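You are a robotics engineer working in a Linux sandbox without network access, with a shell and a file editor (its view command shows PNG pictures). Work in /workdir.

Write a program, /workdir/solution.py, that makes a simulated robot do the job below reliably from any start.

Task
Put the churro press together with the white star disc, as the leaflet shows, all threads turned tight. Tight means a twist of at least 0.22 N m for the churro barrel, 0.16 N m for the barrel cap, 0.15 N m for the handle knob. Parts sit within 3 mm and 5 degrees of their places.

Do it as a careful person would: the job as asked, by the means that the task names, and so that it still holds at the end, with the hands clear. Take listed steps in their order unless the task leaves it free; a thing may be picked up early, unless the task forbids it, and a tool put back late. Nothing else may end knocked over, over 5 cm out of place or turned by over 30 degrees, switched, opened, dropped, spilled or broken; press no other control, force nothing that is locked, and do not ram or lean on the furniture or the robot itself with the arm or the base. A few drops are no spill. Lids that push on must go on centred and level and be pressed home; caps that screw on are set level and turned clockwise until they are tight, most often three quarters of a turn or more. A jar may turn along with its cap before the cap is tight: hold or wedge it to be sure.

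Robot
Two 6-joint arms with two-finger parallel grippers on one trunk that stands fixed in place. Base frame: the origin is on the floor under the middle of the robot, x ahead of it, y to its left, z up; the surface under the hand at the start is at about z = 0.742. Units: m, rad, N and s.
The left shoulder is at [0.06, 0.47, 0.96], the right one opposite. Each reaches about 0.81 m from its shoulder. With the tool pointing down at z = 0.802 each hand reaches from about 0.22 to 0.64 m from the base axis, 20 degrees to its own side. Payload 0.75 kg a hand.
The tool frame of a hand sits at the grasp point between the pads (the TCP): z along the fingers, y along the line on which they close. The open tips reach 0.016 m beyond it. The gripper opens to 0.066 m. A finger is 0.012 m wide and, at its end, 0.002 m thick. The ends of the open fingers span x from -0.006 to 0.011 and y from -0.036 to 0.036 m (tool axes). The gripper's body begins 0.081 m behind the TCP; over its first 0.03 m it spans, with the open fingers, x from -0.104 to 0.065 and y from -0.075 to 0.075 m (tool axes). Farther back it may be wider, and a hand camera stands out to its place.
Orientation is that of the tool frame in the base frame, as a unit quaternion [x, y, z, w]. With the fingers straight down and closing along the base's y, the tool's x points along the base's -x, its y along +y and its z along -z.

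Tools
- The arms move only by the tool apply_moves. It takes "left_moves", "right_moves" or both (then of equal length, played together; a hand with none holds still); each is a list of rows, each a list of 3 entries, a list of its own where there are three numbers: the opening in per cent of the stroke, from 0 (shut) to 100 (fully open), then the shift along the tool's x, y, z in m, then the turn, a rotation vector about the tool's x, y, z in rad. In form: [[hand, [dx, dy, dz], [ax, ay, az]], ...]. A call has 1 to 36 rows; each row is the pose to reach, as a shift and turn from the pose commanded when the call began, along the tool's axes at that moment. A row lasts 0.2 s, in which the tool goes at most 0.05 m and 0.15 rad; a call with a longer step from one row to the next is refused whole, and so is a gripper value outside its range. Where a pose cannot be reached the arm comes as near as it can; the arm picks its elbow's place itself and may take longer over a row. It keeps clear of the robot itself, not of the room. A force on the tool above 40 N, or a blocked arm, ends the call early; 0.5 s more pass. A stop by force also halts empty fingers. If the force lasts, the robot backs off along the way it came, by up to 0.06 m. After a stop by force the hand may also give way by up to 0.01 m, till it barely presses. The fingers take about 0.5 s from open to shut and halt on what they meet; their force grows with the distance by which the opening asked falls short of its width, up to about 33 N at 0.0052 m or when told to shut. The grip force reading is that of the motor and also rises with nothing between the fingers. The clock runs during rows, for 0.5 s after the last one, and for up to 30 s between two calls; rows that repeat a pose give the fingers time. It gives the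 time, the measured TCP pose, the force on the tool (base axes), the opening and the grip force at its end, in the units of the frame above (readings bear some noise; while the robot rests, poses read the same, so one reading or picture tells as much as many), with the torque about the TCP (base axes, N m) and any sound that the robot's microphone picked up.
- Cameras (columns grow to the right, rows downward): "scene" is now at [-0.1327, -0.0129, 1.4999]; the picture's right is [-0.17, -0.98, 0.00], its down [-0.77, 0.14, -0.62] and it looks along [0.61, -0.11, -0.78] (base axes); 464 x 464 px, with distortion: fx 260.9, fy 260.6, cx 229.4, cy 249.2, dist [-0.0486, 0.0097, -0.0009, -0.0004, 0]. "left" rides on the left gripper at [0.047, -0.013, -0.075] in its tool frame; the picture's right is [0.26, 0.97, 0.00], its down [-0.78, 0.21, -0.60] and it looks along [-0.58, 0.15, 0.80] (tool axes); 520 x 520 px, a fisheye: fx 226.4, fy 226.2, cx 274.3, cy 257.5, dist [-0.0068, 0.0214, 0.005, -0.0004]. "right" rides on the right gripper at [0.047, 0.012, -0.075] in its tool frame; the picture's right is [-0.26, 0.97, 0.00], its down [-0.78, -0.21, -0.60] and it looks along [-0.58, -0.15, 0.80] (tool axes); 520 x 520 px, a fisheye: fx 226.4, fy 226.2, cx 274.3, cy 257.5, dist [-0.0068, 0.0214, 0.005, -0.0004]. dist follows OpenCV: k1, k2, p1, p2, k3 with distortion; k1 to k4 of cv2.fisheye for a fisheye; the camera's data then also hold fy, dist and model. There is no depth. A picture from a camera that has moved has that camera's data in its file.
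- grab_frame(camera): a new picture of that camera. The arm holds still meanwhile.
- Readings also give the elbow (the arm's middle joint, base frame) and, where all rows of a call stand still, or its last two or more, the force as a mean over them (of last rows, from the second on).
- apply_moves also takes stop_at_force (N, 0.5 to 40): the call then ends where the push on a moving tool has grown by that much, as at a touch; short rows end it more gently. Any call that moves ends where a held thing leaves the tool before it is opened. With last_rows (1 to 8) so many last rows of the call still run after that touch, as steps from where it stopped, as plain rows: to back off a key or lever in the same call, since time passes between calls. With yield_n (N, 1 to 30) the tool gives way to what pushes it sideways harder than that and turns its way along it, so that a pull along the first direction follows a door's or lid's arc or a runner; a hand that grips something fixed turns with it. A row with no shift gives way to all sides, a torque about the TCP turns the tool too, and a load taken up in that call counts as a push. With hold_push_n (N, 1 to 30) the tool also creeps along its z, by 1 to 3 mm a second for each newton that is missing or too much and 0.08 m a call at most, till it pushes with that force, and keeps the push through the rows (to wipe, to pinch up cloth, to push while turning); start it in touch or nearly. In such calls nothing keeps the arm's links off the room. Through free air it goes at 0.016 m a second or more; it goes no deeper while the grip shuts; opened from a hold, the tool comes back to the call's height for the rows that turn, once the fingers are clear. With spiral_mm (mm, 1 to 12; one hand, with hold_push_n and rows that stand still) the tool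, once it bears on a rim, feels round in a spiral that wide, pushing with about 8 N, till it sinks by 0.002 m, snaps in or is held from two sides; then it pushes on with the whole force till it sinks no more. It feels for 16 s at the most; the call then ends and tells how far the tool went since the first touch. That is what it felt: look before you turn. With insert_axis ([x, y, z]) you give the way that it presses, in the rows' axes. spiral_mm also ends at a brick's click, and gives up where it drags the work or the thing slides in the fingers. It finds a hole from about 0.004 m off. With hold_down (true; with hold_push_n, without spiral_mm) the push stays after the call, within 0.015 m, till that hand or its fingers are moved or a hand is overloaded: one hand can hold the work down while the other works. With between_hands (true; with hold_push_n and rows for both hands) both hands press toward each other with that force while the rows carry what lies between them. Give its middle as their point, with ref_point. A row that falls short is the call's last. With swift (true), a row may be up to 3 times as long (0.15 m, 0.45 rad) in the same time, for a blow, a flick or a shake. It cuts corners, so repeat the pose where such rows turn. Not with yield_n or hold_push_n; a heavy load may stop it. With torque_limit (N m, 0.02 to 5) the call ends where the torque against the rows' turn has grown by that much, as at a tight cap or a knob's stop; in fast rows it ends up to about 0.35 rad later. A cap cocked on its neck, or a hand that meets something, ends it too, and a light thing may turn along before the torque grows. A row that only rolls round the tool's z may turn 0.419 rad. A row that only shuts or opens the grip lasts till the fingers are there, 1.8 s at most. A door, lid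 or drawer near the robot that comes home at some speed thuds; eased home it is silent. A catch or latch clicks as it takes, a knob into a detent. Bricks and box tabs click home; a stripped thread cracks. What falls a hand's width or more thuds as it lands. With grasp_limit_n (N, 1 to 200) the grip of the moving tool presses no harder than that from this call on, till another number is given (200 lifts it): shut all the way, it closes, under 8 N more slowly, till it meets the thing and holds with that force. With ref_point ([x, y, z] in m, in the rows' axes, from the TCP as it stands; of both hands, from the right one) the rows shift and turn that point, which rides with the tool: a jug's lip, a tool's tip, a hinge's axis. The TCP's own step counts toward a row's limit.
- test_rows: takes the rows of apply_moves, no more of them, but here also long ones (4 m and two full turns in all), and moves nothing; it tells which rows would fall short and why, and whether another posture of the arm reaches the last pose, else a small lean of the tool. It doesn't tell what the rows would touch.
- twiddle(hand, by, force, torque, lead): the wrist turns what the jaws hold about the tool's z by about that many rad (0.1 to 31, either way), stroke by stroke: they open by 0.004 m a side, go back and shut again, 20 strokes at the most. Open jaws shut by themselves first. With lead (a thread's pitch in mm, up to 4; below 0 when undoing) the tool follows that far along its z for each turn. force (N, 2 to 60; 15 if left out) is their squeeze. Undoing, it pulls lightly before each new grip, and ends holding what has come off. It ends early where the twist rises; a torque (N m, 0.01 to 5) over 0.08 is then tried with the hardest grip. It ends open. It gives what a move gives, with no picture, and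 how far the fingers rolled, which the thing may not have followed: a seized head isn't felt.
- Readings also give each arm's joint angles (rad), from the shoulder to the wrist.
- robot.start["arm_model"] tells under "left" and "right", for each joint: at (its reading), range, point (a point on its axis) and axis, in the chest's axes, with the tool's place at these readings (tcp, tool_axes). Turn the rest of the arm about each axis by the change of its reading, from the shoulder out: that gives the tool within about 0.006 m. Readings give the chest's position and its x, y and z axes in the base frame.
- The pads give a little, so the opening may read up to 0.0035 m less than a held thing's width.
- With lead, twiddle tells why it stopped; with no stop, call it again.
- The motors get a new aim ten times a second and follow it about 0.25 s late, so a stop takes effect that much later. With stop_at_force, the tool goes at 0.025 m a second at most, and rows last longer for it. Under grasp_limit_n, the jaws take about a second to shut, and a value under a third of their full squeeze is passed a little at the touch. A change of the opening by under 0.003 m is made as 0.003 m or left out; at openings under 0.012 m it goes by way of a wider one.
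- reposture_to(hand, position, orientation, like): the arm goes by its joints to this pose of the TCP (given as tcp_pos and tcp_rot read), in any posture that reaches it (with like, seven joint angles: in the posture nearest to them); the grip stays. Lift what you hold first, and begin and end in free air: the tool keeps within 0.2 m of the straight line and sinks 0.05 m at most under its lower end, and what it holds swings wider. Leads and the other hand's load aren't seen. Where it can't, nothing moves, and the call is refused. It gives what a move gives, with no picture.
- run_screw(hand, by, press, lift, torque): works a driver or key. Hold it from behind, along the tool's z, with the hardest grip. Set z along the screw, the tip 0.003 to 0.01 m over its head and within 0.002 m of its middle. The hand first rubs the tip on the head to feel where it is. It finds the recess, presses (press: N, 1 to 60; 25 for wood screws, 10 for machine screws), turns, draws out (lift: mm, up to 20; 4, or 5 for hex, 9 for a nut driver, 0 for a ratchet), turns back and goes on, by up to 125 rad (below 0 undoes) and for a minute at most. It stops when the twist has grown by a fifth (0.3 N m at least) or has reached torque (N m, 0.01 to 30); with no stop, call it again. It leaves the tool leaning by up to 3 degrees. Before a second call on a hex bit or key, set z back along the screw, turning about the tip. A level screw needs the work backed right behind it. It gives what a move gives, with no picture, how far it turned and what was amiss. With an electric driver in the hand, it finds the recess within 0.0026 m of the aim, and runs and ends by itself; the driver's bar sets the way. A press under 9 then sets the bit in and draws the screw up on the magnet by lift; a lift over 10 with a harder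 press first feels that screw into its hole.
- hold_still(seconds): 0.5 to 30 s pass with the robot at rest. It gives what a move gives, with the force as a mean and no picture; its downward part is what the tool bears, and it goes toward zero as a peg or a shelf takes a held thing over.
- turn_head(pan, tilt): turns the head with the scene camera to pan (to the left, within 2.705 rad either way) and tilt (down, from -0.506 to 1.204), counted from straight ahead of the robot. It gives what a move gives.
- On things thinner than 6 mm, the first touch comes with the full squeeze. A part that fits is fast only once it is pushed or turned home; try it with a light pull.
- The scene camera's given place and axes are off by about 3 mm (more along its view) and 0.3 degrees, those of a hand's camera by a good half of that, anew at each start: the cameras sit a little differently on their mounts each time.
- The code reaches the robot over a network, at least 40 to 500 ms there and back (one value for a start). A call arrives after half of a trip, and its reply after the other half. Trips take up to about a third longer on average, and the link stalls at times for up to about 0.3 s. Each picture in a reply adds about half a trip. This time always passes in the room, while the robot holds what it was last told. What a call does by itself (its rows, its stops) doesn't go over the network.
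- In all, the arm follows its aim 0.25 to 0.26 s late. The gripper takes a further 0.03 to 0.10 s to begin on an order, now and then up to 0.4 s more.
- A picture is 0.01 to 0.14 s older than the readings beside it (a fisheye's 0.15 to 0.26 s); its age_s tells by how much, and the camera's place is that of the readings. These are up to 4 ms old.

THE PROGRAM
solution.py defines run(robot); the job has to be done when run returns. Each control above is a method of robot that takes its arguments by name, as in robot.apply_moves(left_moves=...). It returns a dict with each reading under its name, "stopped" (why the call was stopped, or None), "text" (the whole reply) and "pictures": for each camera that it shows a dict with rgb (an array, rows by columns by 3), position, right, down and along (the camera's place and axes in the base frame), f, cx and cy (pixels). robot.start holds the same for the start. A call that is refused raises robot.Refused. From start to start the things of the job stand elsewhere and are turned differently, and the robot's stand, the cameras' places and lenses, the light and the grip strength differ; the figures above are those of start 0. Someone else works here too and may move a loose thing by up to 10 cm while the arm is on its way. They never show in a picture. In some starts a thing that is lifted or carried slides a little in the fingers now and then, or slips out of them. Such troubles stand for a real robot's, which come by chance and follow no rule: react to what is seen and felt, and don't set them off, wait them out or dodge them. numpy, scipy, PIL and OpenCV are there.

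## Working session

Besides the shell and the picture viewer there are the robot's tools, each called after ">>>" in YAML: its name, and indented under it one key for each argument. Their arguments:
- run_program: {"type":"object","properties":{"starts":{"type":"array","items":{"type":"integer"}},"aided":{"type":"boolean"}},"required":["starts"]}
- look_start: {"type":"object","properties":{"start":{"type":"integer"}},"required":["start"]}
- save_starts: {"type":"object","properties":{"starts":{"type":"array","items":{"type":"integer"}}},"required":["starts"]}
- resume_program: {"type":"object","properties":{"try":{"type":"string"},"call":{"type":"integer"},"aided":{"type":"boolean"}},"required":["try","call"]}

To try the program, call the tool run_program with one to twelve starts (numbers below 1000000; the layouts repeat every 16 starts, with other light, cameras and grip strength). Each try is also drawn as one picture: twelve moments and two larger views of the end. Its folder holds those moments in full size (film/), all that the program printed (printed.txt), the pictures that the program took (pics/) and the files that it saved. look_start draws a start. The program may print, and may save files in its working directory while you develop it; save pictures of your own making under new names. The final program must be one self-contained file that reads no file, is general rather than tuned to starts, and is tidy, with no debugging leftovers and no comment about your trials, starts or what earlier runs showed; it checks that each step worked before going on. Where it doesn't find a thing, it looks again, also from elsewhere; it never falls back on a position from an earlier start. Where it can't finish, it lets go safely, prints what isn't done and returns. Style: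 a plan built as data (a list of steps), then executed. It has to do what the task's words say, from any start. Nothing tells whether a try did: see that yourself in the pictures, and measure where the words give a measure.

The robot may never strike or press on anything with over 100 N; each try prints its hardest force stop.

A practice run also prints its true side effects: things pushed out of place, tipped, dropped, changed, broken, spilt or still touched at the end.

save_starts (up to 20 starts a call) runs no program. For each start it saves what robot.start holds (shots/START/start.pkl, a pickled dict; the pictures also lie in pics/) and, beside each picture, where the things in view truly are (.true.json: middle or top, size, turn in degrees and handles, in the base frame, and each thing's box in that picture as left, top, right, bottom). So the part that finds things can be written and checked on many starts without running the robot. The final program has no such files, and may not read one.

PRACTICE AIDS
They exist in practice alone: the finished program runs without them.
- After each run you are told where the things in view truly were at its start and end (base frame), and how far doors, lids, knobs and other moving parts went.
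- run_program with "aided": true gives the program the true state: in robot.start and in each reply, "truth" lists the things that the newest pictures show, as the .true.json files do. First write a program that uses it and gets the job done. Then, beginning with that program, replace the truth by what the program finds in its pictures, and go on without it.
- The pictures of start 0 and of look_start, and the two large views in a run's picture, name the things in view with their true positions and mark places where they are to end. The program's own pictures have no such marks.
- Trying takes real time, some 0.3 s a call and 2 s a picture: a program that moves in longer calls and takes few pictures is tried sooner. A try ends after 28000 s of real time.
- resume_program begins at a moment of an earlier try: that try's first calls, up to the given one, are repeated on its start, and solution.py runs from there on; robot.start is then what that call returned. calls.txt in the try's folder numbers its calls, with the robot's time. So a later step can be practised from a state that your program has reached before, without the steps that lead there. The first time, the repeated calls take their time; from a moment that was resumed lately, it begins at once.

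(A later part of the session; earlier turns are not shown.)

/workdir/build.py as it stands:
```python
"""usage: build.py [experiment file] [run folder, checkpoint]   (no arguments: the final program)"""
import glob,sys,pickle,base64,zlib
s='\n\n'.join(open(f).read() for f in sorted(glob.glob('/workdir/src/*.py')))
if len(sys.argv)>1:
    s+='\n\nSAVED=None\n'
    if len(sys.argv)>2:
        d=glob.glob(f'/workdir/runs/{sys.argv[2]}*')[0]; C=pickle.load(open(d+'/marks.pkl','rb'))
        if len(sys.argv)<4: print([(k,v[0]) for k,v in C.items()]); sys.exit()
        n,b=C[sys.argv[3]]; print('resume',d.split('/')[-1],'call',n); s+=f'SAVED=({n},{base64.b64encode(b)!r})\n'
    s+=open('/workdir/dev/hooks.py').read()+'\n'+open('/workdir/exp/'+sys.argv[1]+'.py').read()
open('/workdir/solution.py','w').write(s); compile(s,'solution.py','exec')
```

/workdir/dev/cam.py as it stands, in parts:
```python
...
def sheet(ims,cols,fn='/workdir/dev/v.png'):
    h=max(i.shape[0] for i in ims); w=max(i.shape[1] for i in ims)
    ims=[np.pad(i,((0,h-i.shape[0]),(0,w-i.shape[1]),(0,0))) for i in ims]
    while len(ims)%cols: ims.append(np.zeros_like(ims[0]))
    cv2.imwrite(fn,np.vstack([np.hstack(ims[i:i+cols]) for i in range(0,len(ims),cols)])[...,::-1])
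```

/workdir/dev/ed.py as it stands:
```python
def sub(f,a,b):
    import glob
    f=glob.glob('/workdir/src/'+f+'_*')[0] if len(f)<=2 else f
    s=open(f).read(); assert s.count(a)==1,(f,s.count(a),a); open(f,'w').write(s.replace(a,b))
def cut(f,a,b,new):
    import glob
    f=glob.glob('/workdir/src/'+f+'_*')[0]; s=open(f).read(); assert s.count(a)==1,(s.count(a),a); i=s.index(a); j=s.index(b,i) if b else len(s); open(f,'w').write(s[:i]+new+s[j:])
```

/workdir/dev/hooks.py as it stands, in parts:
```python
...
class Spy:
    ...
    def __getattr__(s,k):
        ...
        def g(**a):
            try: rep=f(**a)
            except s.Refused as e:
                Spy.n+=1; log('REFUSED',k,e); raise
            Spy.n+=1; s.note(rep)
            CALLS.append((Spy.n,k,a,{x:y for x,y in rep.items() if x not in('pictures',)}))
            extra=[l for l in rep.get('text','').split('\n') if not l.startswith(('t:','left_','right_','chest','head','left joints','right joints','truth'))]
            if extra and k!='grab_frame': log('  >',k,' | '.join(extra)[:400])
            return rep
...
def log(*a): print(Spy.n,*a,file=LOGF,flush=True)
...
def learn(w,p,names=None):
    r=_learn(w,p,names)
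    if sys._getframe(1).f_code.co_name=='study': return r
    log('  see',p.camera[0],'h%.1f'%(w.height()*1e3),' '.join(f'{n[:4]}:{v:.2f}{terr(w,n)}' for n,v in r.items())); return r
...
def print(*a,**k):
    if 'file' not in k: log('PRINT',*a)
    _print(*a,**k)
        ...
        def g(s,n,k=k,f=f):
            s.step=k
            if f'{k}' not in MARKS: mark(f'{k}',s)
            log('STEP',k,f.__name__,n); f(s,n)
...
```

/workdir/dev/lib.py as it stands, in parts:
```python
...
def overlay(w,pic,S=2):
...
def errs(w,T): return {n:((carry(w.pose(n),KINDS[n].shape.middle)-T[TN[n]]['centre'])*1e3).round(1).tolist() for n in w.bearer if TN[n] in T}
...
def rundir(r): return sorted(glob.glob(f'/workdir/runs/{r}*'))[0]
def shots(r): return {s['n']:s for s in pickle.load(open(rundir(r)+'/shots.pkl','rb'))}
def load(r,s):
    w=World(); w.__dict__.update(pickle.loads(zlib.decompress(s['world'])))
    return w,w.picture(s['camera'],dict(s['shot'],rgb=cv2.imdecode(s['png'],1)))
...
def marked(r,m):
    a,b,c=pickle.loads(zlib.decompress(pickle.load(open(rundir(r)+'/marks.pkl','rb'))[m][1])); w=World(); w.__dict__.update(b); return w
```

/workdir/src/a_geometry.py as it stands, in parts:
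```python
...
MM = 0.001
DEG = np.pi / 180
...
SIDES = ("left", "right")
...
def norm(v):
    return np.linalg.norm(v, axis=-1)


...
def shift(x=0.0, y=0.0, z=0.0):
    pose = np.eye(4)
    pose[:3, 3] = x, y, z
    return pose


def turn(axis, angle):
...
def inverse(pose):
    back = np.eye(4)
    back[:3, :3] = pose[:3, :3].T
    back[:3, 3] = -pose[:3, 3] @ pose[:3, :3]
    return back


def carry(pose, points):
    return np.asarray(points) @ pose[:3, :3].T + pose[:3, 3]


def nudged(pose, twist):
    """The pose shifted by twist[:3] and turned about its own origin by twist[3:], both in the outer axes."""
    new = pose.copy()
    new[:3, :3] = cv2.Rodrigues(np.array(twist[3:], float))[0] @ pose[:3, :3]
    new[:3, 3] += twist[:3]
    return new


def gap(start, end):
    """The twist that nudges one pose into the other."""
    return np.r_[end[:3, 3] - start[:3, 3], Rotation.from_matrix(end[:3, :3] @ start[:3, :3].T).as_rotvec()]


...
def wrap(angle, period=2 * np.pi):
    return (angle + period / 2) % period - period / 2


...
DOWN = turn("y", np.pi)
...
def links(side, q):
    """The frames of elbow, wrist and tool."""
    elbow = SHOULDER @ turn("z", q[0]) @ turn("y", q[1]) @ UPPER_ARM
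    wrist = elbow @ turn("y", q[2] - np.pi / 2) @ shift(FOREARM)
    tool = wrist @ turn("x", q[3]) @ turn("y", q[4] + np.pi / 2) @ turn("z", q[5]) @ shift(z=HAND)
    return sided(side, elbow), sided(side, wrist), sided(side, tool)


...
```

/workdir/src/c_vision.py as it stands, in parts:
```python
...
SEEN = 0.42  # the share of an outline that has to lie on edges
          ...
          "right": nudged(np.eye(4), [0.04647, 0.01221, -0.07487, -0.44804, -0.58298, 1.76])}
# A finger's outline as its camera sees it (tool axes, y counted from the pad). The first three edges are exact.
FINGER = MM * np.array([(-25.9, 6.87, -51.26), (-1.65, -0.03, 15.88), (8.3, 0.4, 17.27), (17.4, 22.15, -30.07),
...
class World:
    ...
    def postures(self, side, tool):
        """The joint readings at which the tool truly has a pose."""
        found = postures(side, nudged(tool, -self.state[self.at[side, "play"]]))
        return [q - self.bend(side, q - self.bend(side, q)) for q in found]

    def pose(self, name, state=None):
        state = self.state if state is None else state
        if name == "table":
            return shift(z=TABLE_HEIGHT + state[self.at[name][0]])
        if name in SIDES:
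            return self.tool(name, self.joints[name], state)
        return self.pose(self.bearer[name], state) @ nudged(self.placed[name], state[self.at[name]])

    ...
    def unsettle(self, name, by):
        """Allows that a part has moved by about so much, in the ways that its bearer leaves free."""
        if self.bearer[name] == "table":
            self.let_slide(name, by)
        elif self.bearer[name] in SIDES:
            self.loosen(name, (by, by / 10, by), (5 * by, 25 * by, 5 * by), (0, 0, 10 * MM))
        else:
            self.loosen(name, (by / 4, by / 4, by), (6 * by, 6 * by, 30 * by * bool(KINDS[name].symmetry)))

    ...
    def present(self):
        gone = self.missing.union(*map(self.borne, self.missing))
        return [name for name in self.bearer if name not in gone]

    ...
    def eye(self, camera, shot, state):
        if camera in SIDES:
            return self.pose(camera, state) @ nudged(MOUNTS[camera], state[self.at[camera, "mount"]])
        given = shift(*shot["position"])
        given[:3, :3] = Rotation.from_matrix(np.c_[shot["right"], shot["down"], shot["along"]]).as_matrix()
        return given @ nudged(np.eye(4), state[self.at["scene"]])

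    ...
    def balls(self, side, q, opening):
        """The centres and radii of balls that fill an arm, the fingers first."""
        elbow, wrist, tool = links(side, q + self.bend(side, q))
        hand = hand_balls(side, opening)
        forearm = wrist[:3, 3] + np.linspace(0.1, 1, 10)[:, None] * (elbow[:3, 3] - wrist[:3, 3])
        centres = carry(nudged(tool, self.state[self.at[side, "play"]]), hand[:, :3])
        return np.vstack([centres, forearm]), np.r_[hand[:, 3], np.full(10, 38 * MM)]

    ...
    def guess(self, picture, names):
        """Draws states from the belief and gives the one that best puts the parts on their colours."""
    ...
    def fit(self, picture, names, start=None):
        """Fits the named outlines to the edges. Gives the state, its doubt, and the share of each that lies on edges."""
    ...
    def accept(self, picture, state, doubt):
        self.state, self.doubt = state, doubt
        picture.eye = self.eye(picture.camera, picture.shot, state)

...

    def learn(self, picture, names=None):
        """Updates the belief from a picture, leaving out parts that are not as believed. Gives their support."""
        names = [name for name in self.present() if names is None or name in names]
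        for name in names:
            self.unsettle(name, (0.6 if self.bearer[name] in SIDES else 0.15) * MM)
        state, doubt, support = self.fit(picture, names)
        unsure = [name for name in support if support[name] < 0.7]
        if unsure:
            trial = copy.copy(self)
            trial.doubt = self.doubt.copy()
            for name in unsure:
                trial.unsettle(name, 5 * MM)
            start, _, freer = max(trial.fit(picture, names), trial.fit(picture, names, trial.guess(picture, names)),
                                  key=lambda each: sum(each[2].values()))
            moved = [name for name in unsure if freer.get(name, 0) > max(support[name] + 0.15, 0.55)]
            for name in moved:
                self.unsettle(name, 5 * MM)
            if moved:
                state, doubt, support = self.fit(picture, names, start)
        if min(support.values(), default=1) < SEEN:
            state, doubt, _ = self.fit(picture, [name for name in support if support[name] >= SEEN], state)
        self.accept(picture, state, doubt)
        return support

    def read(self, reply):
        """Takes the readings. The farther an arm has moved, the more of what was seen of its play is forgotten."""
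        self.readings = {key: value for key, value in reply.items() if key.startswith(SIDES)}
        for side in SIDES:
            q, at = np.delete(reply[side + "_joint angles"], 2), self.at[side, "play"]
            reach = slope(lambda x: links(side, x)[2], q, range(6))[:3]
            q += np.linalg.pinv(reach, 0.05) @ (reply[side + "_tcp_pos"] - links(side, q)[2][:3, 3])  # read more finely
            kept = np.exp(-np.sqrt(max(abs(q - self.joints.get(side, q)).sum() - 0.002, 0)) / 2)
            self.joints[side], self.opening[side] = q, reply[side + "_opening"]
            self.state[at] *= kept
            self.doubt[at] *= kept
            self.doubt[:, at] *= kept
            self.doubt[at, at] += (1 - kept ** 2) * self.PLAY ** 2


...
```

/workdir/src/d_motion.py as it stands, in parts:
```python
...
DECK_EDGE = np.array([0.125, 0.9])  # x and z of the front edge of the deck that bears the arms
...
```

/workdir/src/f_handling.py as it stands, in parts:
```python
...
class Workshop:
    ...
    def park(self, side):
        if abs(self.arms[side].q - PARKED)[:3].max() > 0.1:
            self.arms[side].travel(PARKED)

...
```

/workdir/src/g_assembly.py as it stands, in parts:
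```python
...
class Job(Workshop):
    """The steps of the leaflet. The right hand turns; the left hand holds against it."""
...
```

```bash
cd /workdir; X='boar|ribb|hand|knob|ring|star' W=170 ./lg 034_start20 | grep -v -E ' (MARK)' | sed -n '/STEP 3/,$p' | grep -v ' see ' | sed -E 's/ tilt 0//g' | awk '/twist/{n++; if(n%6) next} {print}' | cut -c1-150| head -100; cd dev; cat > t9.py <<'E'
from lib import *
C=pickle.load(open(rundir('034_start28')+'/calls.pkl','rb'))
w=marked('034_start28','5')
for n,k,a,r in C:
    if n in(139,140,172):
        q=np.delete(r['left_joint angles'],2); print(n,k,len(a.get('left_moves',[])),q,r['left_tcp_pos'],links('left',q)[1][:3,3])
        if n==139: q0=q
        if n==140:
            T=links('left',q0)[2]; q=q0
            for i,row in enumerate(a['left_moves'][:14]):
                t=T@nudged(np.eye(4),np.r_[row[1],row[2]]); q=min(postures('left',t),key=lambda p:norm(wrap(p-q))); c,r=w.balls('left',q,.066); j=(norm(np.maximum(c[:,::2]-DECK_EDGE,0))-r).argmin(); print(i+1,q,c[j],r[j])
E
python t9.py
```

```text
68 STEP 3 put_on barrel
68 PICK barrel r 0.78 0.075
82 = 0.0492 barrel [0.35, -0.199, 0.794] yaw -175.0 tilt 91
82 SET_DOWN barrel [ 0.28 -0.15 0.73]
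91 PICK barrel r 0.0 0.1
100 = 0.0485 barrel [0.274, -0.151, 0.829] yaw 30.0
101 roll -2.8 2.7999999999999803 0.11952428067375653 0.11999954429337611
103 LINE_UP barrel foot
105 = [-0.01 0.52 1.38 0.14 -0.06 0.22] barrel [0.352, -0.038, 0.835] yaw -175.0 tilt 1 foot [0.352, -0.039, 0.753] yaw 9.0
108 short 2.163496628684203 F [ 2.11 3.14 15.44 -0.27 0.12 0.02]  lag [ 1. -33. -12. -1. -4. 0.] barrel [0.353, -0.038, 0.829] yaw -175.0
110 run F [ 1.2 3.7 15.8 0.1 0.1 0.01]  lag [ 2. -35. -25. 3. -2. -13.] barrel [0.353, -0.038, 0.826] yaw -137.0 foot [0.353, -0.038, 0.753] yaw 8.0
112 CHECK_SEATED right barrel
113 = [ 0.06 -0.22 0.29] barrel [0.353, -0.038, 0.826] yaw -137.0 foot [0.353, -0.038, 0.753] yaw 8.0
113 STEP 4 run_down barrel
114 roll -2.8 2.7999999999999803 0.13497209894393059 0.13497209925334575
120 > apply_moves stopped in row 9 (right hand): the torque grew by the amount asked; the commanded pose is now the measured one
124 depth [ 0.1 -0.11 32.41] barrel [0.353, -0.039, 0.826] yaw -151.0 foot [0.353, -0.039, 0.753] yaw 11.0
125 STEP 5 tighten barrel
125 STEADY foot
134 roll -1.4500000000000046 -0.8000000000000069 -0.02615613520135305 0.01764057568618491
146 twist F [ 6.5 7.9 1.9 -0.11 0.09 0.03]  lag [ 0. 1. -0. -1. -6. -7.] barrel [0.353, -0.039, 0.826] yaw -167.0 foot [0.353, -0.039, 0.753] yaw 11.0
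152 twist F [ 2. 4.2 -0.4 -0.04 0.02 0.05]  lag [ 1. 1. -0. -3. -4. -7.] barrel [0.352, -0.04, 0.826] yaw 176.0 foot [0.352, -0.039, 0.753] yaw 11.0
156 depth [-0.01 0.29 25.22] barrel [0.352, -0.04, 0.826] yaw 173.0 foot [0.352, -0.04, 0.753] yaw 11.0
164 twist F [ 0.9 1.8 1.2 -0.06 0.03 0.03]  lag [ 0. 3. -4. -2. 4. -10.] barrel [0.352, -0.039, 0.826] yaw 160.0 foot [0.352, -0.04, 0.753] yaw 11.0
170 twist F [ 1.1 1.7 -0.5 -0.03 0.06 0.02]  lag [ 0. 3. -4. -2. 4. -8.] barrel [0.352, -0.04, 0.826] yaw 142.0 foot [0.352, -0.04, 0.753] yaw 11.0
175 depth [ 0.01 0.25 27.76] barrel [0.352, -0.04, 0.826] yaw 136.0 foot [0.352, -0.04, 0.753] yaw 11.0
182 twist F [ 0.7 1.2 0. 0.01 -0.04 0.03]  lag [ 1. 2. -2. 2. -1. -14.] barrel [0.352, -0.039, 0.825] yaw 126.0 foot [0.352, -0.04, 0.753] yaw 11.0
188 twist F [ 3. 3.7 0.9 -0.01 -0.08 0.04]  lag [ 1. 2. -2. -0. -1. -15.] barrel [0.352, -0.04, 0.825] yaw 109.0 foot [0.352, -0.04, 0.753] yaw 11.0
194 depth [ 0.01 0.2 30.45] barrel [0.351, -0.04, 0.825] yaw 100.0 foot [0.351, -0.04, 0.753] yaw 11.0
200 twist F [ 4.3 4.2 1.2 -0.16 0.13 -0.01]  lag [ 1. -2. -2. -3. -2. -11.] barrel [0.352, -0.039, 0.825] yaw 92.0 foot [0.352, -0.04, 0.753] yaw 11.0
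206 twist F [-1.3 -2.6 0.2 0.26 -0.04 0.06]  lag [ 1. -2. -1. -3. -3. -12.] barrel [0.352, -0.04, 0.825] yaw 75.0 foot [0.352, -0.04, 0.753] yaw 11.0
213 depth [-0. 0.16 31.42] barrel [0.352, -0.04, 0.825] yaw 64.0 foot [0.352, -0.04, 0.753] yaw 11.0
218 twist F [ 3.1 4.5 0.2 -0.13 0.11 0.01]  lag [ 2. -0. 1. -0. -4. -11.] barrel [0.352, -0.039, 0.825] yaw 58.0 foot [0.352, -0.04, 0.753] yaw 11.0
224 twist F [ 1.2 1.7 1.3 -0.06 -0.02 0.03]  lag [ 2. -0. 1. -2. -4. -13.] barrel [0.352, -0.04, 0.825] yaw 41.0 foot [0.352, -0.04, 0.753] yaw 11.0
232 depth [ 0. 0.13 31.23] barrel [0.352, -0.04, 0.825] yaw 27.0 foot [0.351, -0.04, 0.753] yaw 11.0
236 twist F [ 3.5 4.2 -0.1 -0.14 0.09 0.05]  lag [ 2. -0. 1. -2. -4. -15.] barrel [0.352, -0.04, 0.825] yaw 25.0 tilt 1 foot [0.352, -0.04, 0.753] yaw
242 twist F [ 3.4 4.5 -0.5 -0.1 0.09 0.02]  lag [ 1. -0. 1. -2. -5. -14.] barrel [0.352, -0.04, 0.825] yaw 8.0 tilt 1 foot [0.352, -0.04, 0.753] yaw 1
248 twist F [ 2.6 3.5 -1.1 -0.03 -0.02 0.04]  lag [ 1. -0. 2. -2. -6. -17.] barrel [0.351, -0.04, 0.825] yaw -9.0 tilt 1 foot [0.351, -0.041, 0.753] y
251 depth [ 0.02 0.1 31.29] barrel [0.352, -0.04, 0.825] yaw -9.0 foot [0.352, -0.04, 0.753] yaw 11.0
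260 twist F [ 2.6 4. -0.3 -0.13 0.15 0.04]  lag [ 1. -1. 1. 1. -3. -12.] barrel [0.352, -0.04, 0.825] yaw -26.0 foot [0.352, -0.04, 0.753] yaw 11.0
266 twist F [ 0.6 0.5 -0.9 0.01 0. 0.06]  lag [ 1. -2. 3. -1. -6. -17.] barrel [0.352, -0.04, 0.824] yaw -42.0 foot [0.352, -0.04, 0.753] yaw 11.0
270 depth [ 0.02 0.07 30.68] barrel [0.352, -0.04, 0.824] yaw -45.0 foot [0.352, -0.04, 0.753] yaw 11.0
279 twist F [ 5.1 6.6 2.3 -0.18 0.17 0.06]  lag [ -1. -5. 5. -1. -7. -17.] barrel [0.352, -0.039, 0.824] yaw -59.0 foot [0.352, -0.04, 0.753] yaw 11.0
285 twist F [-0.6 -3.5 -0.2 0.05 -0.24 0.05]  lag [ -0. -5. 4. -1. -4. -21.] barrel [0.352, -0.04, 0.824] yaw -76.0 foot [0.352, -0.04, 0.753] yaw 11.
290 depth [ 0.02 0.05 30.33] barrel [0.352, -0.04, 0.824] yaw -82.0 foot [0.351, -0.04, 0.753] yaw 11.0
297 twist F [-2.3 -2.8 0.2 0.09 -0.07 0.05]  lag [ 2. 0. 3. -3. -4. -17.] barrel [0.352, -0.04, 0.824] yaw -92.0 foot [0.351, -0.04, 0.753] yaw 11.0
303 twist F [1.1 1.7 0.1 0.01 0.02 0.03]  lag [ 2. 0. 3. -3. -4. -17.] barrel [0.352, -0.04, 0.824] yaw -110.0 foot [0.352, -0.04, 0.753] yaw 11.0
309 depth [ 0.03 0.02 29.84] barrel [0.352, -0.04, 0.824] yaw -118.0 foot [0.352, -0.04, 0.753] yaw 11.0
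315 twist F [ 2.4 1.3 0.8 -0.11 0.11 0.05]  lag [ -0. -3. 2. -4. -3. -19.] barrel [0.352, -0.04, 0.824] yaw -126.0 foot [0.352, -0.04, 0.753] yaw 11.0
321 twist F [ 3.1 4.3 0.8 -0.18 0.16 0.06]  lag [ -1. -3. 3. -2. -3. -16.] barrel [0.352, -0.04, 0.824] yaw -143.0 foot [0.352, -0.04, 0.753] yaw 11.0
328 depth [ 0.04 -0. 29.9 ] barrel [0.352, -0.04, 0.823] yaw -154.0 foot [0.352, -0.04, 0.753] yaw 11.0
333 twist F [ 1.7 3.2 0.7 -0.15 0.14 0.05]  lag [ 1. -3. 2. -1. -1. -17.] barrel [0.352, -0.04, 0.823] yaw -160.0 foot [0.352, -0.04, 0.753] yaw 11.0
339 twist F [-0.7 -1.5 0. -0.04 0.05 0.29]  lag [ 1. -3. 2. -1. -1. -51.] barrel [0.352, -0.04, 0.823] yaw -174.0 foot [0.352, -0.04, 0.753] yaw 11.0
345 depth [ 0.06 0. 28.8 ] barrel [0.352, -0.04, 0.823] yaw -176.0 foot [0.352, -0.04, 0.753] yaw 11.0
349 CHECK_SEATED right barrel
350 = [ 0.07 -0.03 1.82] barrel [0.352, -0.04, 0.823] yaw -176.0 foot [0.352, -0.04, 0.753] yaw 11.0
350 STEP 6 put_on plunger
350 PICK plunger r -0.26 0.137
373 = 0.0106 plunger [0.556, -0.221, 0.844] yaw -59.0
375 LINE_UP plunger barrel
393 = [-0.38 0.23 -0.09 0.11 -0.23 0.74] plunger [0.352, -0.04, 0.967] yaw -34.0 barrel [0.352, -0.04, 0.823] yaw -176.0
411 short 6.0499137394544045 F [ 2.92 4.13 13.1 -0.12 0.21 -0.01]  lag [ -1. -31. -10. 3. -13. -7.] plunger [0.353, -0.04, 0.849] yaw -35.0
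413 CHECK_SEATED right plunger
414 = [ 0.08 -0.08 -0.57] plunger [0.353, -0.04, 0.849] yaw -35.0 barrel [0.353, -0.04, 0.823] yaw -176.0
415 STEP 7 put_on cap
415 PICK cap r -0.52 0.007
425 = 0.0571 cap [0.523, -0.025, 0.778] yaw 179.0
425 SET_DOWN cap [ 0.28 -0.18 0.73]
433 PICK cap r 0.0 0.007
443 = 0.0571 cap [0.275, -0.187, 0.78] yaw 57.0
444 STEADY barrel
453 roll -2.8 2.7999999999999803 0.028309663423395734 0.03499275966159848
455 LINE_UP cap plunger
464 = [-0.15 0.02 -0.93 0.3 -0.13 0.52] cap [0.35, -0.039, 0.958] yaw -120.0 tilt 1 plunger [0.353, -0.04, 0.849] yaw -35.0
465 LINE_UP cap barrel
479 = [ 0.43 -0.29 -0.13 0.17 -0.32 0.76] cap [0.352, -0.04, 0.896] yaw -120.0 tilt 2 barrel [0.353, -0.04, 0.823] yaw -176.0
482 short -0.1919926621182233 F [ 0.64 0.76 15.6 0.21 0.11 -0.03]  lag [ 0. -31. -17. 0. 2. 0.] cap [0.353, -0.039, 0.89] yaw -120.0
483 > apply_moves stopped in row 17 (right hand): the torque grew by the amount asked; the commanded pose is now the measured one
487 twist F [-1.3 -0.1 -1.3 0.29 -0.01 0.07]  lag [ 1. -0. 0. -2. -2. -7.] cap [0.352, -0.04, 0.889] yaw 174.0 barrel [0.352, -0.04, 0.823] yaw -175.0
491 run F [-3.3 -4.6 9.4 0.17 -0.05 0.05]  lag [ 2. -24. -9. -3. -1. -10.] cap [0.352, -0.04, 0.887] yaw -79.0 foot [0.352, -0.04, 0.753] yaw 12.0
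493 CHECK_SEATED right cap
494 = [-0.17 -0.99 -0.59] cap [0.352, -0.04, 0.887] yaw -79.0 barrel [0.352, -0.04, 0.823] yaw -175.0
494 STEP 8 tighten cap
494 STEADY barrel
495 roll -2.8 2.7999999999999803 0.02498462632200414 0.031660517431976315
501 run F [-1.1 -2.8 9. 0.1 0.38 0.05]  lag [ -0. -21. -15. 4. 4. -11.] cap [0.351, -0.04, 0.885] yaw -39.0 foot [0.352, -0.04, 0.753] yaw 12.0
504 depth [ -0.1 -1.04 112.78] cap [0.352, -0.04, 0.885] yaw -39.0 barrel [0.352, -0.04, 0.823] yaw -175.0
511 > apply_moves stopped in row 8 (right hand): the held thing left the tool; the commanded pose is now the measured one
516 twist F [-3.5 -4.7 -1.2 0.19 -0.05 0. ]  lag [ 1. 0. -0. -1. -0. -1.] cap [0.37, -0.015, 0.884] yaw -142.0 barrel [0.37, -0.015, 0.823] yaw 161.0
518 run F [-1.4 5. 6.7 -0.02 0.02 0.06]  lag [ 27. -10. -4. 10. -2. -8.] cap [0.378, -0.01, 0.884] yaw -141.0 foot [0.377, -0.01, 0.753] yaw -11.0
521 PRINT tighten cap: the cap is not where it should be
521 RECOVER
526 SURVEY
552 = boar[6 -2 -6] ribb[6 -1 -2] foot[6 -2 -2] cap[7 -2 -1] hand[5 -2 -2] ring[5 -1 -1] star[7 -2 -1] plun[6 -2 -2] barr[6 -2 -2] knob[6 -2 -1]
552 STEP 8 tighten cap
552 STEADY barrel
561 roll -2.8 2.7999999999999803 0.021113843098494095 0.03370524454277177
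579 PRINT tighten cap: the fingers missed the cap
579 RECOVER
585 SURVEY
139 reposture_to 0 [ 0.642  0.14   2.286 -0.302 -0.049  0.024] [0.4068, 0.2066, 0.878] [0.298 0.292 1.022]
140 apply_moves 19 [ 0.979  0.405  2.395 -0.482 -0.731  0.188] [0.2509, 0.0747, 0.8291] [0.213 0.243 0.93 ]
1 [ 0.68   0.169  2.299 -0.348 -0.125  0.07 ] [0.304 0.199 0.916] 0.02
2 [ 0.719  0.198  2.311 -0.371 -0.2    0.092] [0.292 0.188 0.908] 0.02
3 [ 0.758  0.228  2.324 -0.389 -0.276  0.109] [0.278 0.177 0.901] 0.02
4 [ 0.796  0.257  2.337 -0.405 -0.352  0.125] [0.263 0.168 0.894] 0.02
5 [ 0.835  0.286  2.349 -0.42  -0.427  0.14 ] [0.247 0.159 0.887] 0.02
6 [ 0.873  0.315  2.362 -0.436 -0.503  0.155] [0.231 0.152 0.881] 0.02
7 [ 0.912  0.344  2.375 -0.451 -0.579  0.17 ] [0.213 0.146 0.876] 0.02
8 [ 0.951  0.373  2.387 -0.465 -0.655  0.184] [0.195 0.141 0.871] 0.02
9 [ 0.99   0.402  2.4   -0.48  -0.731  0.199] [0.177 0.137 0.866] 0.02
10 [ 0.996  0.435  2.313 -0.5   -0.683  0.231] [0.189 0.117 0.867] 0.02
11 [ 1.003  0.466  2.235 -0.52  -0.642  0.263] [0.198 0.099 0.867] 0.02
12 [ 1.01   0.498  2.157 -0.54  -0.6    0.295] [0.207 0.081 0.867] 0.02
13 [ 1.017  0.53   2.079 -0.56  -0.558  0.327] [0.216 0.063 0.867] 0.02
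14 [ 1.024  0.562  2.001 -0.58  -0.516  0.359] [0.225 0.045 0.868] 0.02
172 apply_moves 19 [ 0.984  0.4    2.4   -0.469 -0.726  0.182] [0.2501, 0.0756, 0.8297] [0.211 0.243 0.93 ]
```

```bash
cd /workdir/dev; cat > cl.py <<'E'
"""cl.py run from to [side]"""
from lib import *
C=pickle.load(open(rundir(sys.argv[1])+'/calls.pkl','rb'))
for n,k,a,r in C:
    if int(sys.argv[2])<=n<=int(sys.argv[3]) and 't' in r and k!='grab_frame':
        m=a.get('left_moves') or a.get('right_moves') or []
        print(n,r['t'],'L' if 'left_moves' in a else 'R' if m else k[:4],len(m),*[f"| {r[s+'_tcp_pos']} q5 {r[s+'_joint angles'][6]} op {r[s+'_opening']} g {r[s+'_grip_force']} F {r[s+'_wrist_force']} Tz {r[s+'_torque'][2]}".replace(', ',' ') for s in (sys.argv[4:] or SIDES)])
E
python cl.py 034_start20 508 514; python - <<'E'
from lib import *
S=shots('034_start20'); print([ (n,s['camera'][0]) for n,s in S.items() if 445<n<530])
w=marked('034_start20','8'); print(w.pose('left'))
sheet([cv2.imdecode(S[n]['png'],1)[:400,60:460] for n in list(S) if n in (449,450,504,521)],4)
E
```

```text
508 893.0 R 5 | [0.3726 -0.0274 0.825] q5 0.03 op 0.048 g 31.0 F [-2.4 -0.3 0.1] Tz 0.02 | [0.3535 -0.0414 0.8933] q5 -2.801 op 0.066 g 0.1 F [1.6 1.2 -0.7] Tz 0.04
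509 894.7 R 4 | [0.3726 -0.0274 0.825] q5 0.03 op 0.048 g 31.1 F [-1.2 0.6 0.4] Tz 0.02 | [0.3534 -0.0413 0.8933] q5 -2.801 op 0.0564 g 32.0 F [1.4 1.7 0.2] Tz 0.02
510 904.6 R 36 | [0.3838 -0.0201 0.8252] q5 0.037 op 0.0451 g 28.6 F [1.3 5.3 0.3] Tz -0.36 | [0.3515 -0.0444 0.8909] q5 -0.208 op 0.0463 g 26.7 F [-1.9 -3.3 14.7] Tz 0.43
511 906.6 R 36 | [0.3962 -0.0119 0.8251] q5 0.024 op 0.0451 g 28.1 F [-0.3 -1.1 0.6] Tz 0.02 | [0.3423 -0.0404 0.8896] q5 0.291 op 0.0 g 25.0 F [-3.3 -5.3 -1.8] Tz 0.01
512 907.5 repo 0 | [0.3961 -0.0119 0.8251] q5 0.024 op 0.0451 g 27.6 F [1.4 -0.2 1.7] Tz 0.05 | [0.3422 -0.0406 0.8897] q5 0.291 op 0.0 g 25.6 F [-1.7 -2.6 -1.0] Tz 0.01
513 908.5 R 2 | [0.3961 -0.0119 0.8251] q5 0.024 op 0.0451 g 27.6 F [-0.4 0.4 1.0] Tz 0.0 | [0.3425 -0.0401 0.8896] q5 0.333 op 0.0 g 25.2 F [2.1 4.3 0.8] Tz 0.04
514 909.6 R 2 | [0.3961 -0.0119 0.8251] q5 0.024 op 0.0451 g 27.7 F [0.5 -0.7 0.4] Tz 0.04 | [0.3427 -0.0402 0.8896] q5 0.387 op 0.0 g 24.6 F [-2.2 -2.0 -0.6] Tz -0.01
[(448, 'l'), (450, 'l'), (455, 'r'), (457, 'r'), (461, 'r'), (464, 'r'), (467, 'r'), (474, 'r'), (479, 'r'), (494, 'r'), (504, 'r'), (521, 'r')]
[[-0.004  0.859  0.512  0.355]
 [ 0.009  0.512 -0.859 -0.037]
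 [-1.     0.001 -0.01   0.835]
 [ 0.     0.     0.     1.   ]]
```

View /workdir/dev/v.png

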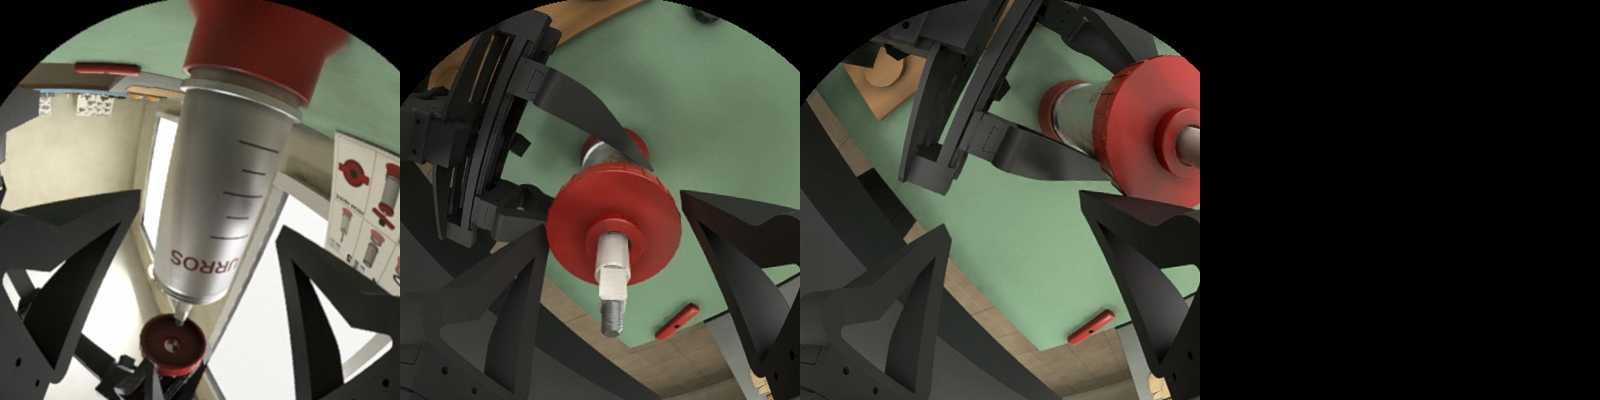

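```bash
cd /workdir; grep -h -i -E 'sound|crack|thud|click' runs/0[23]*/log.txt | cut -c1-160 | sort | uniq | head; for r in 034_start20 031 025 024; do echo $r; grep -E 'twist|run F|short ' runs/$r*/log.txt | tr -s ' ' | sed -E 's/^([0-9]+) (twist|run|short)[^[]*\[[^]]* (-?[0-9.]+) ?\] tau.*lag \[.* (-?[0-9]+)\.\] ([a-z]+) [^y]*yaw (-?[0-9]+).*/\1:\3,\4,\6/' | awk -F: -v r=$r '(r!="034_start20"||($1>331&&$1<350))' | tail -32| tr '\n' ' '; echo; done; grep -E 'run F|short |depth' runs/030*/log.txt runs/031*/log.txt | sed -E 's/.*txt:([0-9]+).*knob \[[^]]*, ([0-9.]+)\] yaw (-?[0-9]+).*/\1:\2,\3/' | tr '\n' ' '; cd dev; python cl.py 034_start27 286 299 right
```

```text
034_start20
332:0.02,-15,-157 333:0.05,-17,-160 334:0.01,-21,-162 335:0.01,-19,-165 336:0.04,-23,-168 337:0.13,-28,-171 338:0.23,-43,-173 339:0.29,-51,-174 340:0.38,-58,-175 341:0.44,-66,-176 342:0.48,-68,-176 
031
555:0.07,-4,148 557:0.02,-10,-99 567:0.03,-16,-60 578:0.03,-7,-18 588:0.01,-9,23 599:-0.01,-3,-32 600:0.05,-11,-35 601:0.02,-7,-38 602:0.04,-14,-40 603:0.07,-13,-43 606:0.04,-1,-56 607:0.08,-10,-58 608:0.06,-7,-61 609:0.06,-12,-64 610:0.02,-11,-67 613:0.03,-5,-70 614:0.05,-8,-72 615:0.03,-6,-75 616:0.02,-8,-78 617:0.02,-4,-81 619:0.04,-5,61 630:0.,-3,-8 631:0.05,-7,-11 632:0.,-5,-13 633:0.04,-9,-16 634:0.01,-5,-19 638:0.25,-38,130 639:0.3,-35,129 640:0.33,-41,128 641:0.28,-41,126 642:0.36,-47,125 643:0.37,-44,124 
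025

024

527:0.942,136 535:0.941,42 536:0.941,-4 537:0.941,-50 538:0.941,-95 539:0.941,-141 557:0.94,-99 561:0.94,-99 567:0.939,-60 571:0.939,-60 578:0.938,-18 582:0.938,-18 588:0.937,23 592:0.937,23 619:0.936,61 623:0.936,61 647:0.935,124 287 598.8 R 4 | [0.308 -0.0395 0.8778] q5 -2.794 op 0.0492 g 30.9 F [2.9 4.6 -0.6] Tz -0.03
288 600.2 R 4 | [0.3078 -0.0394 0.8778] q5 -2.796 op 0.0492 g 31.4 F [0.1 -1.2 -2.6] Tz 0.02
289 601.6 R 4 | [0.3077 -0.0394 0.8778] q5 -2.796 op 0.0492 g 31.1 F [0.7 2.1 -1.4] Tz 0.0
290 603.0 R 4 | [0.3077 -0.0394 0.8778] q5 -2.796 op 0.0492 g 31.7 F [1.2 2.2 -2.0] Tz 0.02
291 604.4 R 4 | [0.3077 -0.0394 0.8778] q5 -2.796 op 0.0492 g 31.2 F [0.5 2.3 -1.6] Tz 0.0
292 605.8 R 4 | [0.3078 -0.0394 0.8778] q5 -2.796 op 0.0492 g 31.2 F [-0.8 -0.4 -2.4] Tz -0.01
293 607.2 R 4 | [0.3077 -0.0394 0.8778] q5 -2.796 op 0.0492 g 31.3 F [0.2 1.8 -1.8] Tz 0.01
294 608.6 R 4 | [0.3078 -0.0394 0.8778] q5 -2.796 op 0.0492 g 31.1 F [-0.6 -2.0 -2.9] Tz 0.03
295 610.0 R 4 | [0.3078 -0.0394 0.8778] q5 -2.796 op 0.0492 g 30.9 F [-0.4 -0.8 -2.3] Tz 0.02
296 611.4 R 4 | [0.3078 -0.0394 0.8778] q5 -2.796 op 0.0492 g 30.8 F [-0.7 -1.0 -1.8] Tz 0.05
297 612.8 R 4 | [0.3078 -0.0394 0.8778] q5 -2.796 op 0.0492 g 31.1 F [-0.4 -2.1 -2.1] Tz 0.02
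298 614.2 R 4 | [0.3078 -0.0394 0.8778] q5 -2.796 op 0.0492 g 31.1 F [-1.2 -1.1 -1.6] Tz 0.06
```

```bash
cd /workdir/dev; cat > /tmp/e.py <<'E'
from ed import *
cut('c','''        unsure = [name for name in support if support[name] < 0.7]''','''        if min(support.values()''','''        for by, least in ((5 * MM, 0.7), (15 * MM, 0.58)):
            unsure = [name for name in support if support[name] < least]
            if not unsure or (by > 5 * MM and sought not in unsure):
                break
            trial = copy.copy(self)
            trial.doubt = self.doubt.copy()
            for name in unsure:
                trial.unsettle(name, by if name == sought else 5 * MM)
            start, _, freer = max(trial.fit(picture, names), trial.fit(picture, names, trial.guess(picture, names)),
                                  key=lambda each: sum(each[2].values()))
            moved = [name for name in unsure if freer.get(name, 0) > max(support[name] + 0.15, 0.55)]
            for name in moved:
                self.unsettle(name, by if name == sought else 5 * MM)
            if moved:
                state, doubt, support = self.fit(picture, names, start)
''')
sub('c','''    def learn(self, picture, names=None):
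        """Updates the belief from a picture, leaving out parts that are not as believed. Gives their support."""''','''    def learn(self, picture, names=None, sought=None):
        """Updates the belief from a picture, leaving out parts that are not as believed. Gives their support.

        All parts may have moved a little, and the one sought a good deal."""''')
sub('c','(5 * by, 25 * by, 5 * by), (0, 0, 10 * MM))','np.array([5, 25, 5]) * min(by, 5 * MM), (0, 0, 10 * MM))')
E
PYTHONPATH=. python /tmp/e.py; cat > t9.py <<'E'
from lib import *
ims=[]
for r,n,part in (('034_start16',183,'barrel'),('034_start16',186,'barrel'),('034_start20',521,'foot')):
    s=shots(r)[n]; w,p=load(r,s); t=time.time(); res=w.learn(p,None,part); print(n,{k:round(v,2) for k,v in res.items()},errs(w,s['truth'])[part],time.time()-t); ims.append(overlay(w,p,1)[:400,60:460])
sheet(ims,3)
E
python t9.py; cd ..; for r in 034_start20 034_start16; do X='boar|ribb|ring|star|knob' W=170 ./lg $r | grep -E 'see|PICK|LINE|STEADY|SET' | sed -E 's/\[[^]]*\]//g; s/:0\./:/g' | awk -v r=$r '(r=="034_start20" && $1>349 && $1<505)||(r=="034_start16"&&$1<95)' | cut -d' ' -f2- | sed 's/^see //' | tr '\n' ';'; echo; done
```

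```text
183 {'board': 1.0, 'ribbon disc': 0.7, 'foot': 0.66, 'handle': 0.85, 'ring': 0.79, 'plunger': 0.86, 'barrel': 0.41, 'knob': 1.0} [-2.3, -4.6, 28.6] 1.6172266006469727
186 {'board': 1.0, 'foot': 0.86, 'cap': 0.95, 'handle': 1.0, 'ring': 0.0, 'plunger': 0.84, 'barrel': 0.39, 'knob': 0.84} [-1.1, -3.4, 24.9] 1.5239431858062744
521 {'board': 1.0, 'foot': 0.59, 'cap': 0.88, 'handle': 0.9, 'plunger': 0.53, 'barrel': 1.0} [5.2, -1.7, -1.4] 1.2858352661132812
r foot:86 barr:91;PICK plunger r -0.26 0.137;r cap:95 plun:86 ;r cap:94 plun:75 ;r cap:94 plun:87 ;r foot:82 plun:78 barr:82;LINE_UP plunger barrel;r foot:83 plun:79 barr:82;r foot:87 plun:82 barr:79;r foot:89 plun:84 barr:76;r foot:89 plun:91 barr:80;PICK cap r -0.52 0.007;r cap:90 ;r cap:85;r cap:83 ;SET_DOWN cap ;r cap:73 hand:80;r cap:76 hand:80;PICK cap r 0.0 0.007;r foot:89 cap:87 hand:72 barr:79 ;r foot:91 cap:86 hand:68 barr:88;r foot:89 cap:72 hand:84 barr:77;STEADY barrel;l foot:65 plun:50 barr:84;l foot:46 plun:63 barr:81;r foot:75 cap:90 barr:88;LINE_UP cap plunger;r foot:86 cap:87 plun:93 barr:89;r foot:70 cap:91 plun:1.00 barr:89;r foot:80 cap:86 plun:1.00 barr:84;LINE_UP cap barrel;r foot:87 cap:82 plun:94 barr:93;r foot:82 cap:86 plun:72 barr:90;r foot:85 cap:93 plun:77 barr:99;r foot:37 cap:86 plun:74 barr:90;STEADY barrel;r foot:55 cap:88 plun:87 barr:1.00;
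PICK plunger r -0.26 0.137;r foot:87 cap:97 hand:93 plun:79 barr:75 ;r foot:82 cap:92 hand:92 plun:77 barr:80 ;r foot:86 cap:95 hand:90 plun:80 barr:81 ;SET_DOWN plunger ;r foot:95 hand:95 plun:88 barr:83 ;r foot:92 hand:96 plun:84 barr:80 ;PICK handle l -0.26 0.007;l cap:1.00 hand:84 plun:69;l hand:96 plun:10;l cap:87 hand:95 plun:92;SET_DOWN handle ;l cap:68 hand:92 plun:56;l cap:89 hand:89 plun:66;PICK handle r 0.0 0.007;r cap:88 hand:86 plun:67;r hand:84 plun:67;r cap:75 hand:88 plun:71;SET_DOWN handle ;r cap:90 hand:87 barr:89;r foot:73 cap:91 hand:97 barr:91;PICK foot r -0.26 0.026000000000000002;r foot:87 plun:99 barr:1.00 ;r foot:85 plun:98 ;r foot:73 plun:98 barr:92 ;SET_DOWN foot ;r foot:64 cap:90 plun:53 ;
```

View /workdir/dev/v.png

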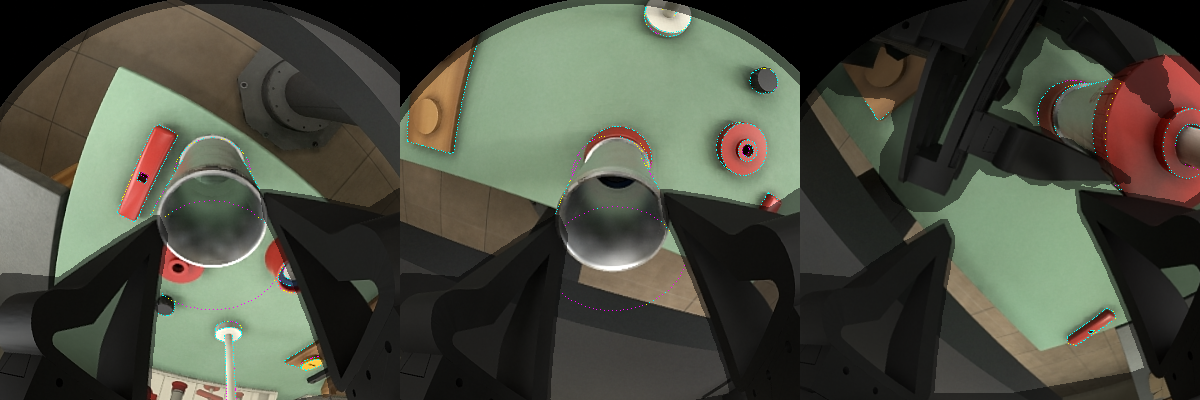

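```bash
cd /workdir/dev; cat > /tmp/e.py <<'E'
from ed import *
cut('c','    def learn(self','    def read(','''    def slips(self, name):
        """States in which a held part has sunk in the fingers, or has swung about them."""
        down, lever = -self.pose(self.bearer[name])[2, :3], self.placed[name][:3, 3] - PADS
        twists = [np.r_[by * down, 0, 0, 0] for by in MM * np.arange(4, 45, 4)]
        twists += [np.r_[carry(turn("y", by), lever) - lever, 0, by, 0] for by in DEG * np.arange(-36, 37, 8)]
        return [self.state + twist @ np.eye(len(self.state))[self.at[name]] for twist in twists]

    def learn(self, picture, names=None, sought=None):
        """Updates the belief from a picture, leaving out parts that are not as believed. Gives their support.

        All parts may have moved a little, and the one sought a good deal."""
        names = [name for name in self.present() if names is None or name in names]
        for name in names:
            self.unsettle(name, (0.6 if self.bearer[name] in SIDES else 0.15) * MM)
        state, doubt, support = self.fit(picture, names)
        for by, least, movable in ((5 * MM, 0.7, names), (15 * MM, 0.6, [sought])):
            unsure = [name for name in movable if support.get(name, 1) < least]
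            if not unsure:
                break
            trial = copy.copy(self)
            trial.doubt = self.doubt.copy()
            for name in unsure:
                trial.unsettle(name, by)
            slid = by > 5 * MM and self.bearer[sought] in SIDES
            starts = trial.slips(sought) if slid else [None, trial.guess(picture, names)]
            start, _, freer = max((trial.fit(picture, unsure if slid else names, start) for start in starts),
                                  key=lambda each: sum(each[2].values()))
            moved = [name for name in unsure if freer.get(name, 0) > max(support[name] + 0.15, 0.55)]
            for name in moved:
                self.unsettle(name, by)
            if moved:
                state, doubt, support = self.fit(picture, names, start)
        if min(support.values(), default=1) < SEEN:
            state, doubt, _ = self.fit(picture, [name for name in support if support[name] >= SEEN], state)
        self.accept(picture, state, doubt)
        return support

''')
sub('c','min(by, 5 * MM), (0, 0, 10 * MM))','min(by, 5 * MM), PADS)')
sub('c','''# A finger's outline''','''PADS = np.array([0, 0, 10 * MM])  # where a held part is pinched, in the tool frame
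# A finger's outline''')
E
PYTHONPATH=. python /tmp/e.py; python t9.py; cd ..; cat > exp/p.py <<'E'
def main(robot):
    s=Job(robot); w=s.world; out=[]
    for x in SIDES: s.park(x)
    for side in SIDES:
        a=s.arms[side]; sg=1 if side=='left' else -1
        for y in (0,.07,.14,.22,.3):
            for z in (.76,.80,.85,.92,1.0):
                # rail points at the robot
                T=[shift(.3,sg*y,1.05)]+[shift(x,sg*y,z) for x in np.arange(.3,.119,-.006)]
                back=inverse(links(side,a.aim)[2]); R=[gap(np.eye(4),back@t@turn('z',-sg*np.pi/2)@DOWN) for t in T]
                r=robot.test_rows(**{side+'_moves':[[100,g[:3].tolist(),g[3:].tolist()] for g in R]})
                import re
                m=re.search(r'rows? (\d+)',r['text']); k=int(m.group(1)) if m else 0
                log('PROBE',side,y,z,round(T[k-1][0,3],3) if k else None,r['text'][:150].replace('\n',' '))
E
python build.py p
```

```text
183 {'board': 1.0, 'ribbon disc': 0.7, 'foot': 0.86, 'cap': 0.9, 'handle': 0.85, 'ring': 0.77, 'plunger': 0.85, 'barrel': 0.89, 'knob': 1.0} [-1.7, -4.8, 0.9] 1.7313673496246338
186 {'board': 1.0, 'foot': 0.58, 'cap': 0.94, 'handle': 1.0, 'ring': 0.71, 'plunger': 0.84, 'barrel': 0.87, 'knob': 0.81} [-1.3, -5.2, -0.1] 1.7829229831695557
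521 {'board': 1.0, 'foot': 0.07, 'cap': 0.01, 'handle': 0.88, 'plunger': 0.0, 'barrel': 0.0} [-30.2, -37.5, -1.4] 1.1392085552215576
```

>>> run_program:
  starts: [28]
  aided: true

```text
start 28: the program ran to its end; ended at 23 s after 54 calls; force stops 0; side effects: none; picture: runs/035_start28/film.png
truly, at the start (base frame, m): churro press foot middle [0.5, 0.109, 0.756], turned -169.0 degrees; star disc middle [0.39, 0.318, 0.759], turned 88.0 degrees; sealing ring middle [0.305, 0.322, 0.758], turned 88.0 degrees; plunger middle [0.42, -0.121, 0.824], turned -7.0 degrees; cross handle middle [0.237, 0.048, 0.745], turned 112.0 degrees; churro barrel middle [0.525, -0.016, 0.765], turned 88.0 degrees; barrel cap middle [0.368, 0.065, 0.748], turned -154.0 degrees; handle knob middle [0.342, 0.139, 0.747], turned -132.0 degrees; disc board middle [0.39, 0.318, 0.747], turned -92.0 degrees; ribbon disc middle [0.475, 0.314, 0.759], turned 88.0 degrees; clamp bar middle [0.442, 0.444, 0.745], turned -87.0 degrees; hoof yoke middle [0.447, 0.52, 0.774], turned -87.0 degrees; wooden post middle [0.276, 0.617, 0.752], turned -87.0 degrees; leaflet middle [0.711, 0.143, 0.871], turned -86.0 degrees
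truly, at the end (base frame, m): churro press foot middle [0.5, 0.109, 0.756], turned -169.0 degrees; star disc middle [0.39, 0.318, 0.759], turned 88.0 degrees; sealing ring middle [0.305, 0.322, 0.758], turned 88.0 degrees; plunger middle [0.42, -0.121, 0.824], turned -7.0 degrees; cross handle middle [0.237, 0.048, 0.745], turned 112.0 degrees; churro barrel middle [0.525, -0.016, 0.765], turned 88.0 degrees; barrel cap middle [0.368, 0.065, 0.748], turned -154.0 degrees; handle knob middle [0.342, 0.139, 0.747], turned -132.0 degrees; wooden post middle [0.276, 0.617, 0.752], turned -87.0 degrees; hoof yoke middle [0.447, 0.52, 0.774], turned -87.0 degrees; clamp bar middle [0.442, 0.444, 0.745], turned -87.0 degrees; brown pizza box right front ear middle [0.449, -0.553, 0.739], turned to -0.0 degrees (shut 90.0, open 0.0); disc board middle [0.39, 0.318, 0.747], turned -92.0 degrees; brown pizza box right side middle [0.456, -0.67, 0.739], turned to 0.0 degrees (shut 90.0, open 0.0); ribbon disc middle [0.475, 0.314, 0.759], turned 88.0 degrees; wooden brace middle [0.26, 0.817, 0.747], turned -87.0 degrees
truly, parts that move: brown pizza box right front ear turns from 90 (shut) to 0 (open) degrees: -0 at the start, -0 to -0 on the way, -0 at the end; brown pizza box right side turns from 90 (shut) to 0 (open) degrees: 0 at the start, 0 to 0 on the way, 0 at the end
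```

```bash
cd /workdir; grep PROBE runs/035*/log.txt | head -3; grep PROBE runs/035*/log.txt | awk '{printf "%s ", $6 ($0~/body/?"b":""); if(NR%5==0) print $3,$4}'
```

```text
5 PROBE left 0 0.76 0.246 left hand would fall short: row 11, 12, 13, 14, 15, 16, 17, 18, 19, 20, 21, 22, 23, 24, 25, 26, 27, 28, 29, 30, 31, 32 (row 11: the arm would meet the
6 PROBE left 0 0.8 0.228 left hand would fall short: row 14, 15, 16, 17, 18, 19, 20, 21, 22, 23, 24, 25, 26, 27, 28, 29, 30, 31, 32 (row 14: the arm would meet the robot's bod
7 PROBE left 0 0.85 0.21 left hand would fall short: row 17, 18, 19, 20, 21, 22, 23, 24, 25, 26, 27, 28, 29, 30, 31, 32 (row 17: the arm would meet the robot's body; short by 
0.246 0.228 0.21b None None left 0
0.246 0.228 0.21b None None left 0.07
0.246 0.228 0.21b None None left 0.14
0.246 0.228 0.21b None None left 0.22
0.246 0.228 0.21b None None left 0.3
0.246 0.228 0.21b None None right 0
0.246 0.228 0.21b None None right 0.07
0.246 0.228 0.21b None None right 0.14
0.246 0.228 0.21b None None right 0.22
0.246 0.228 0.21b None None right 0.3
```

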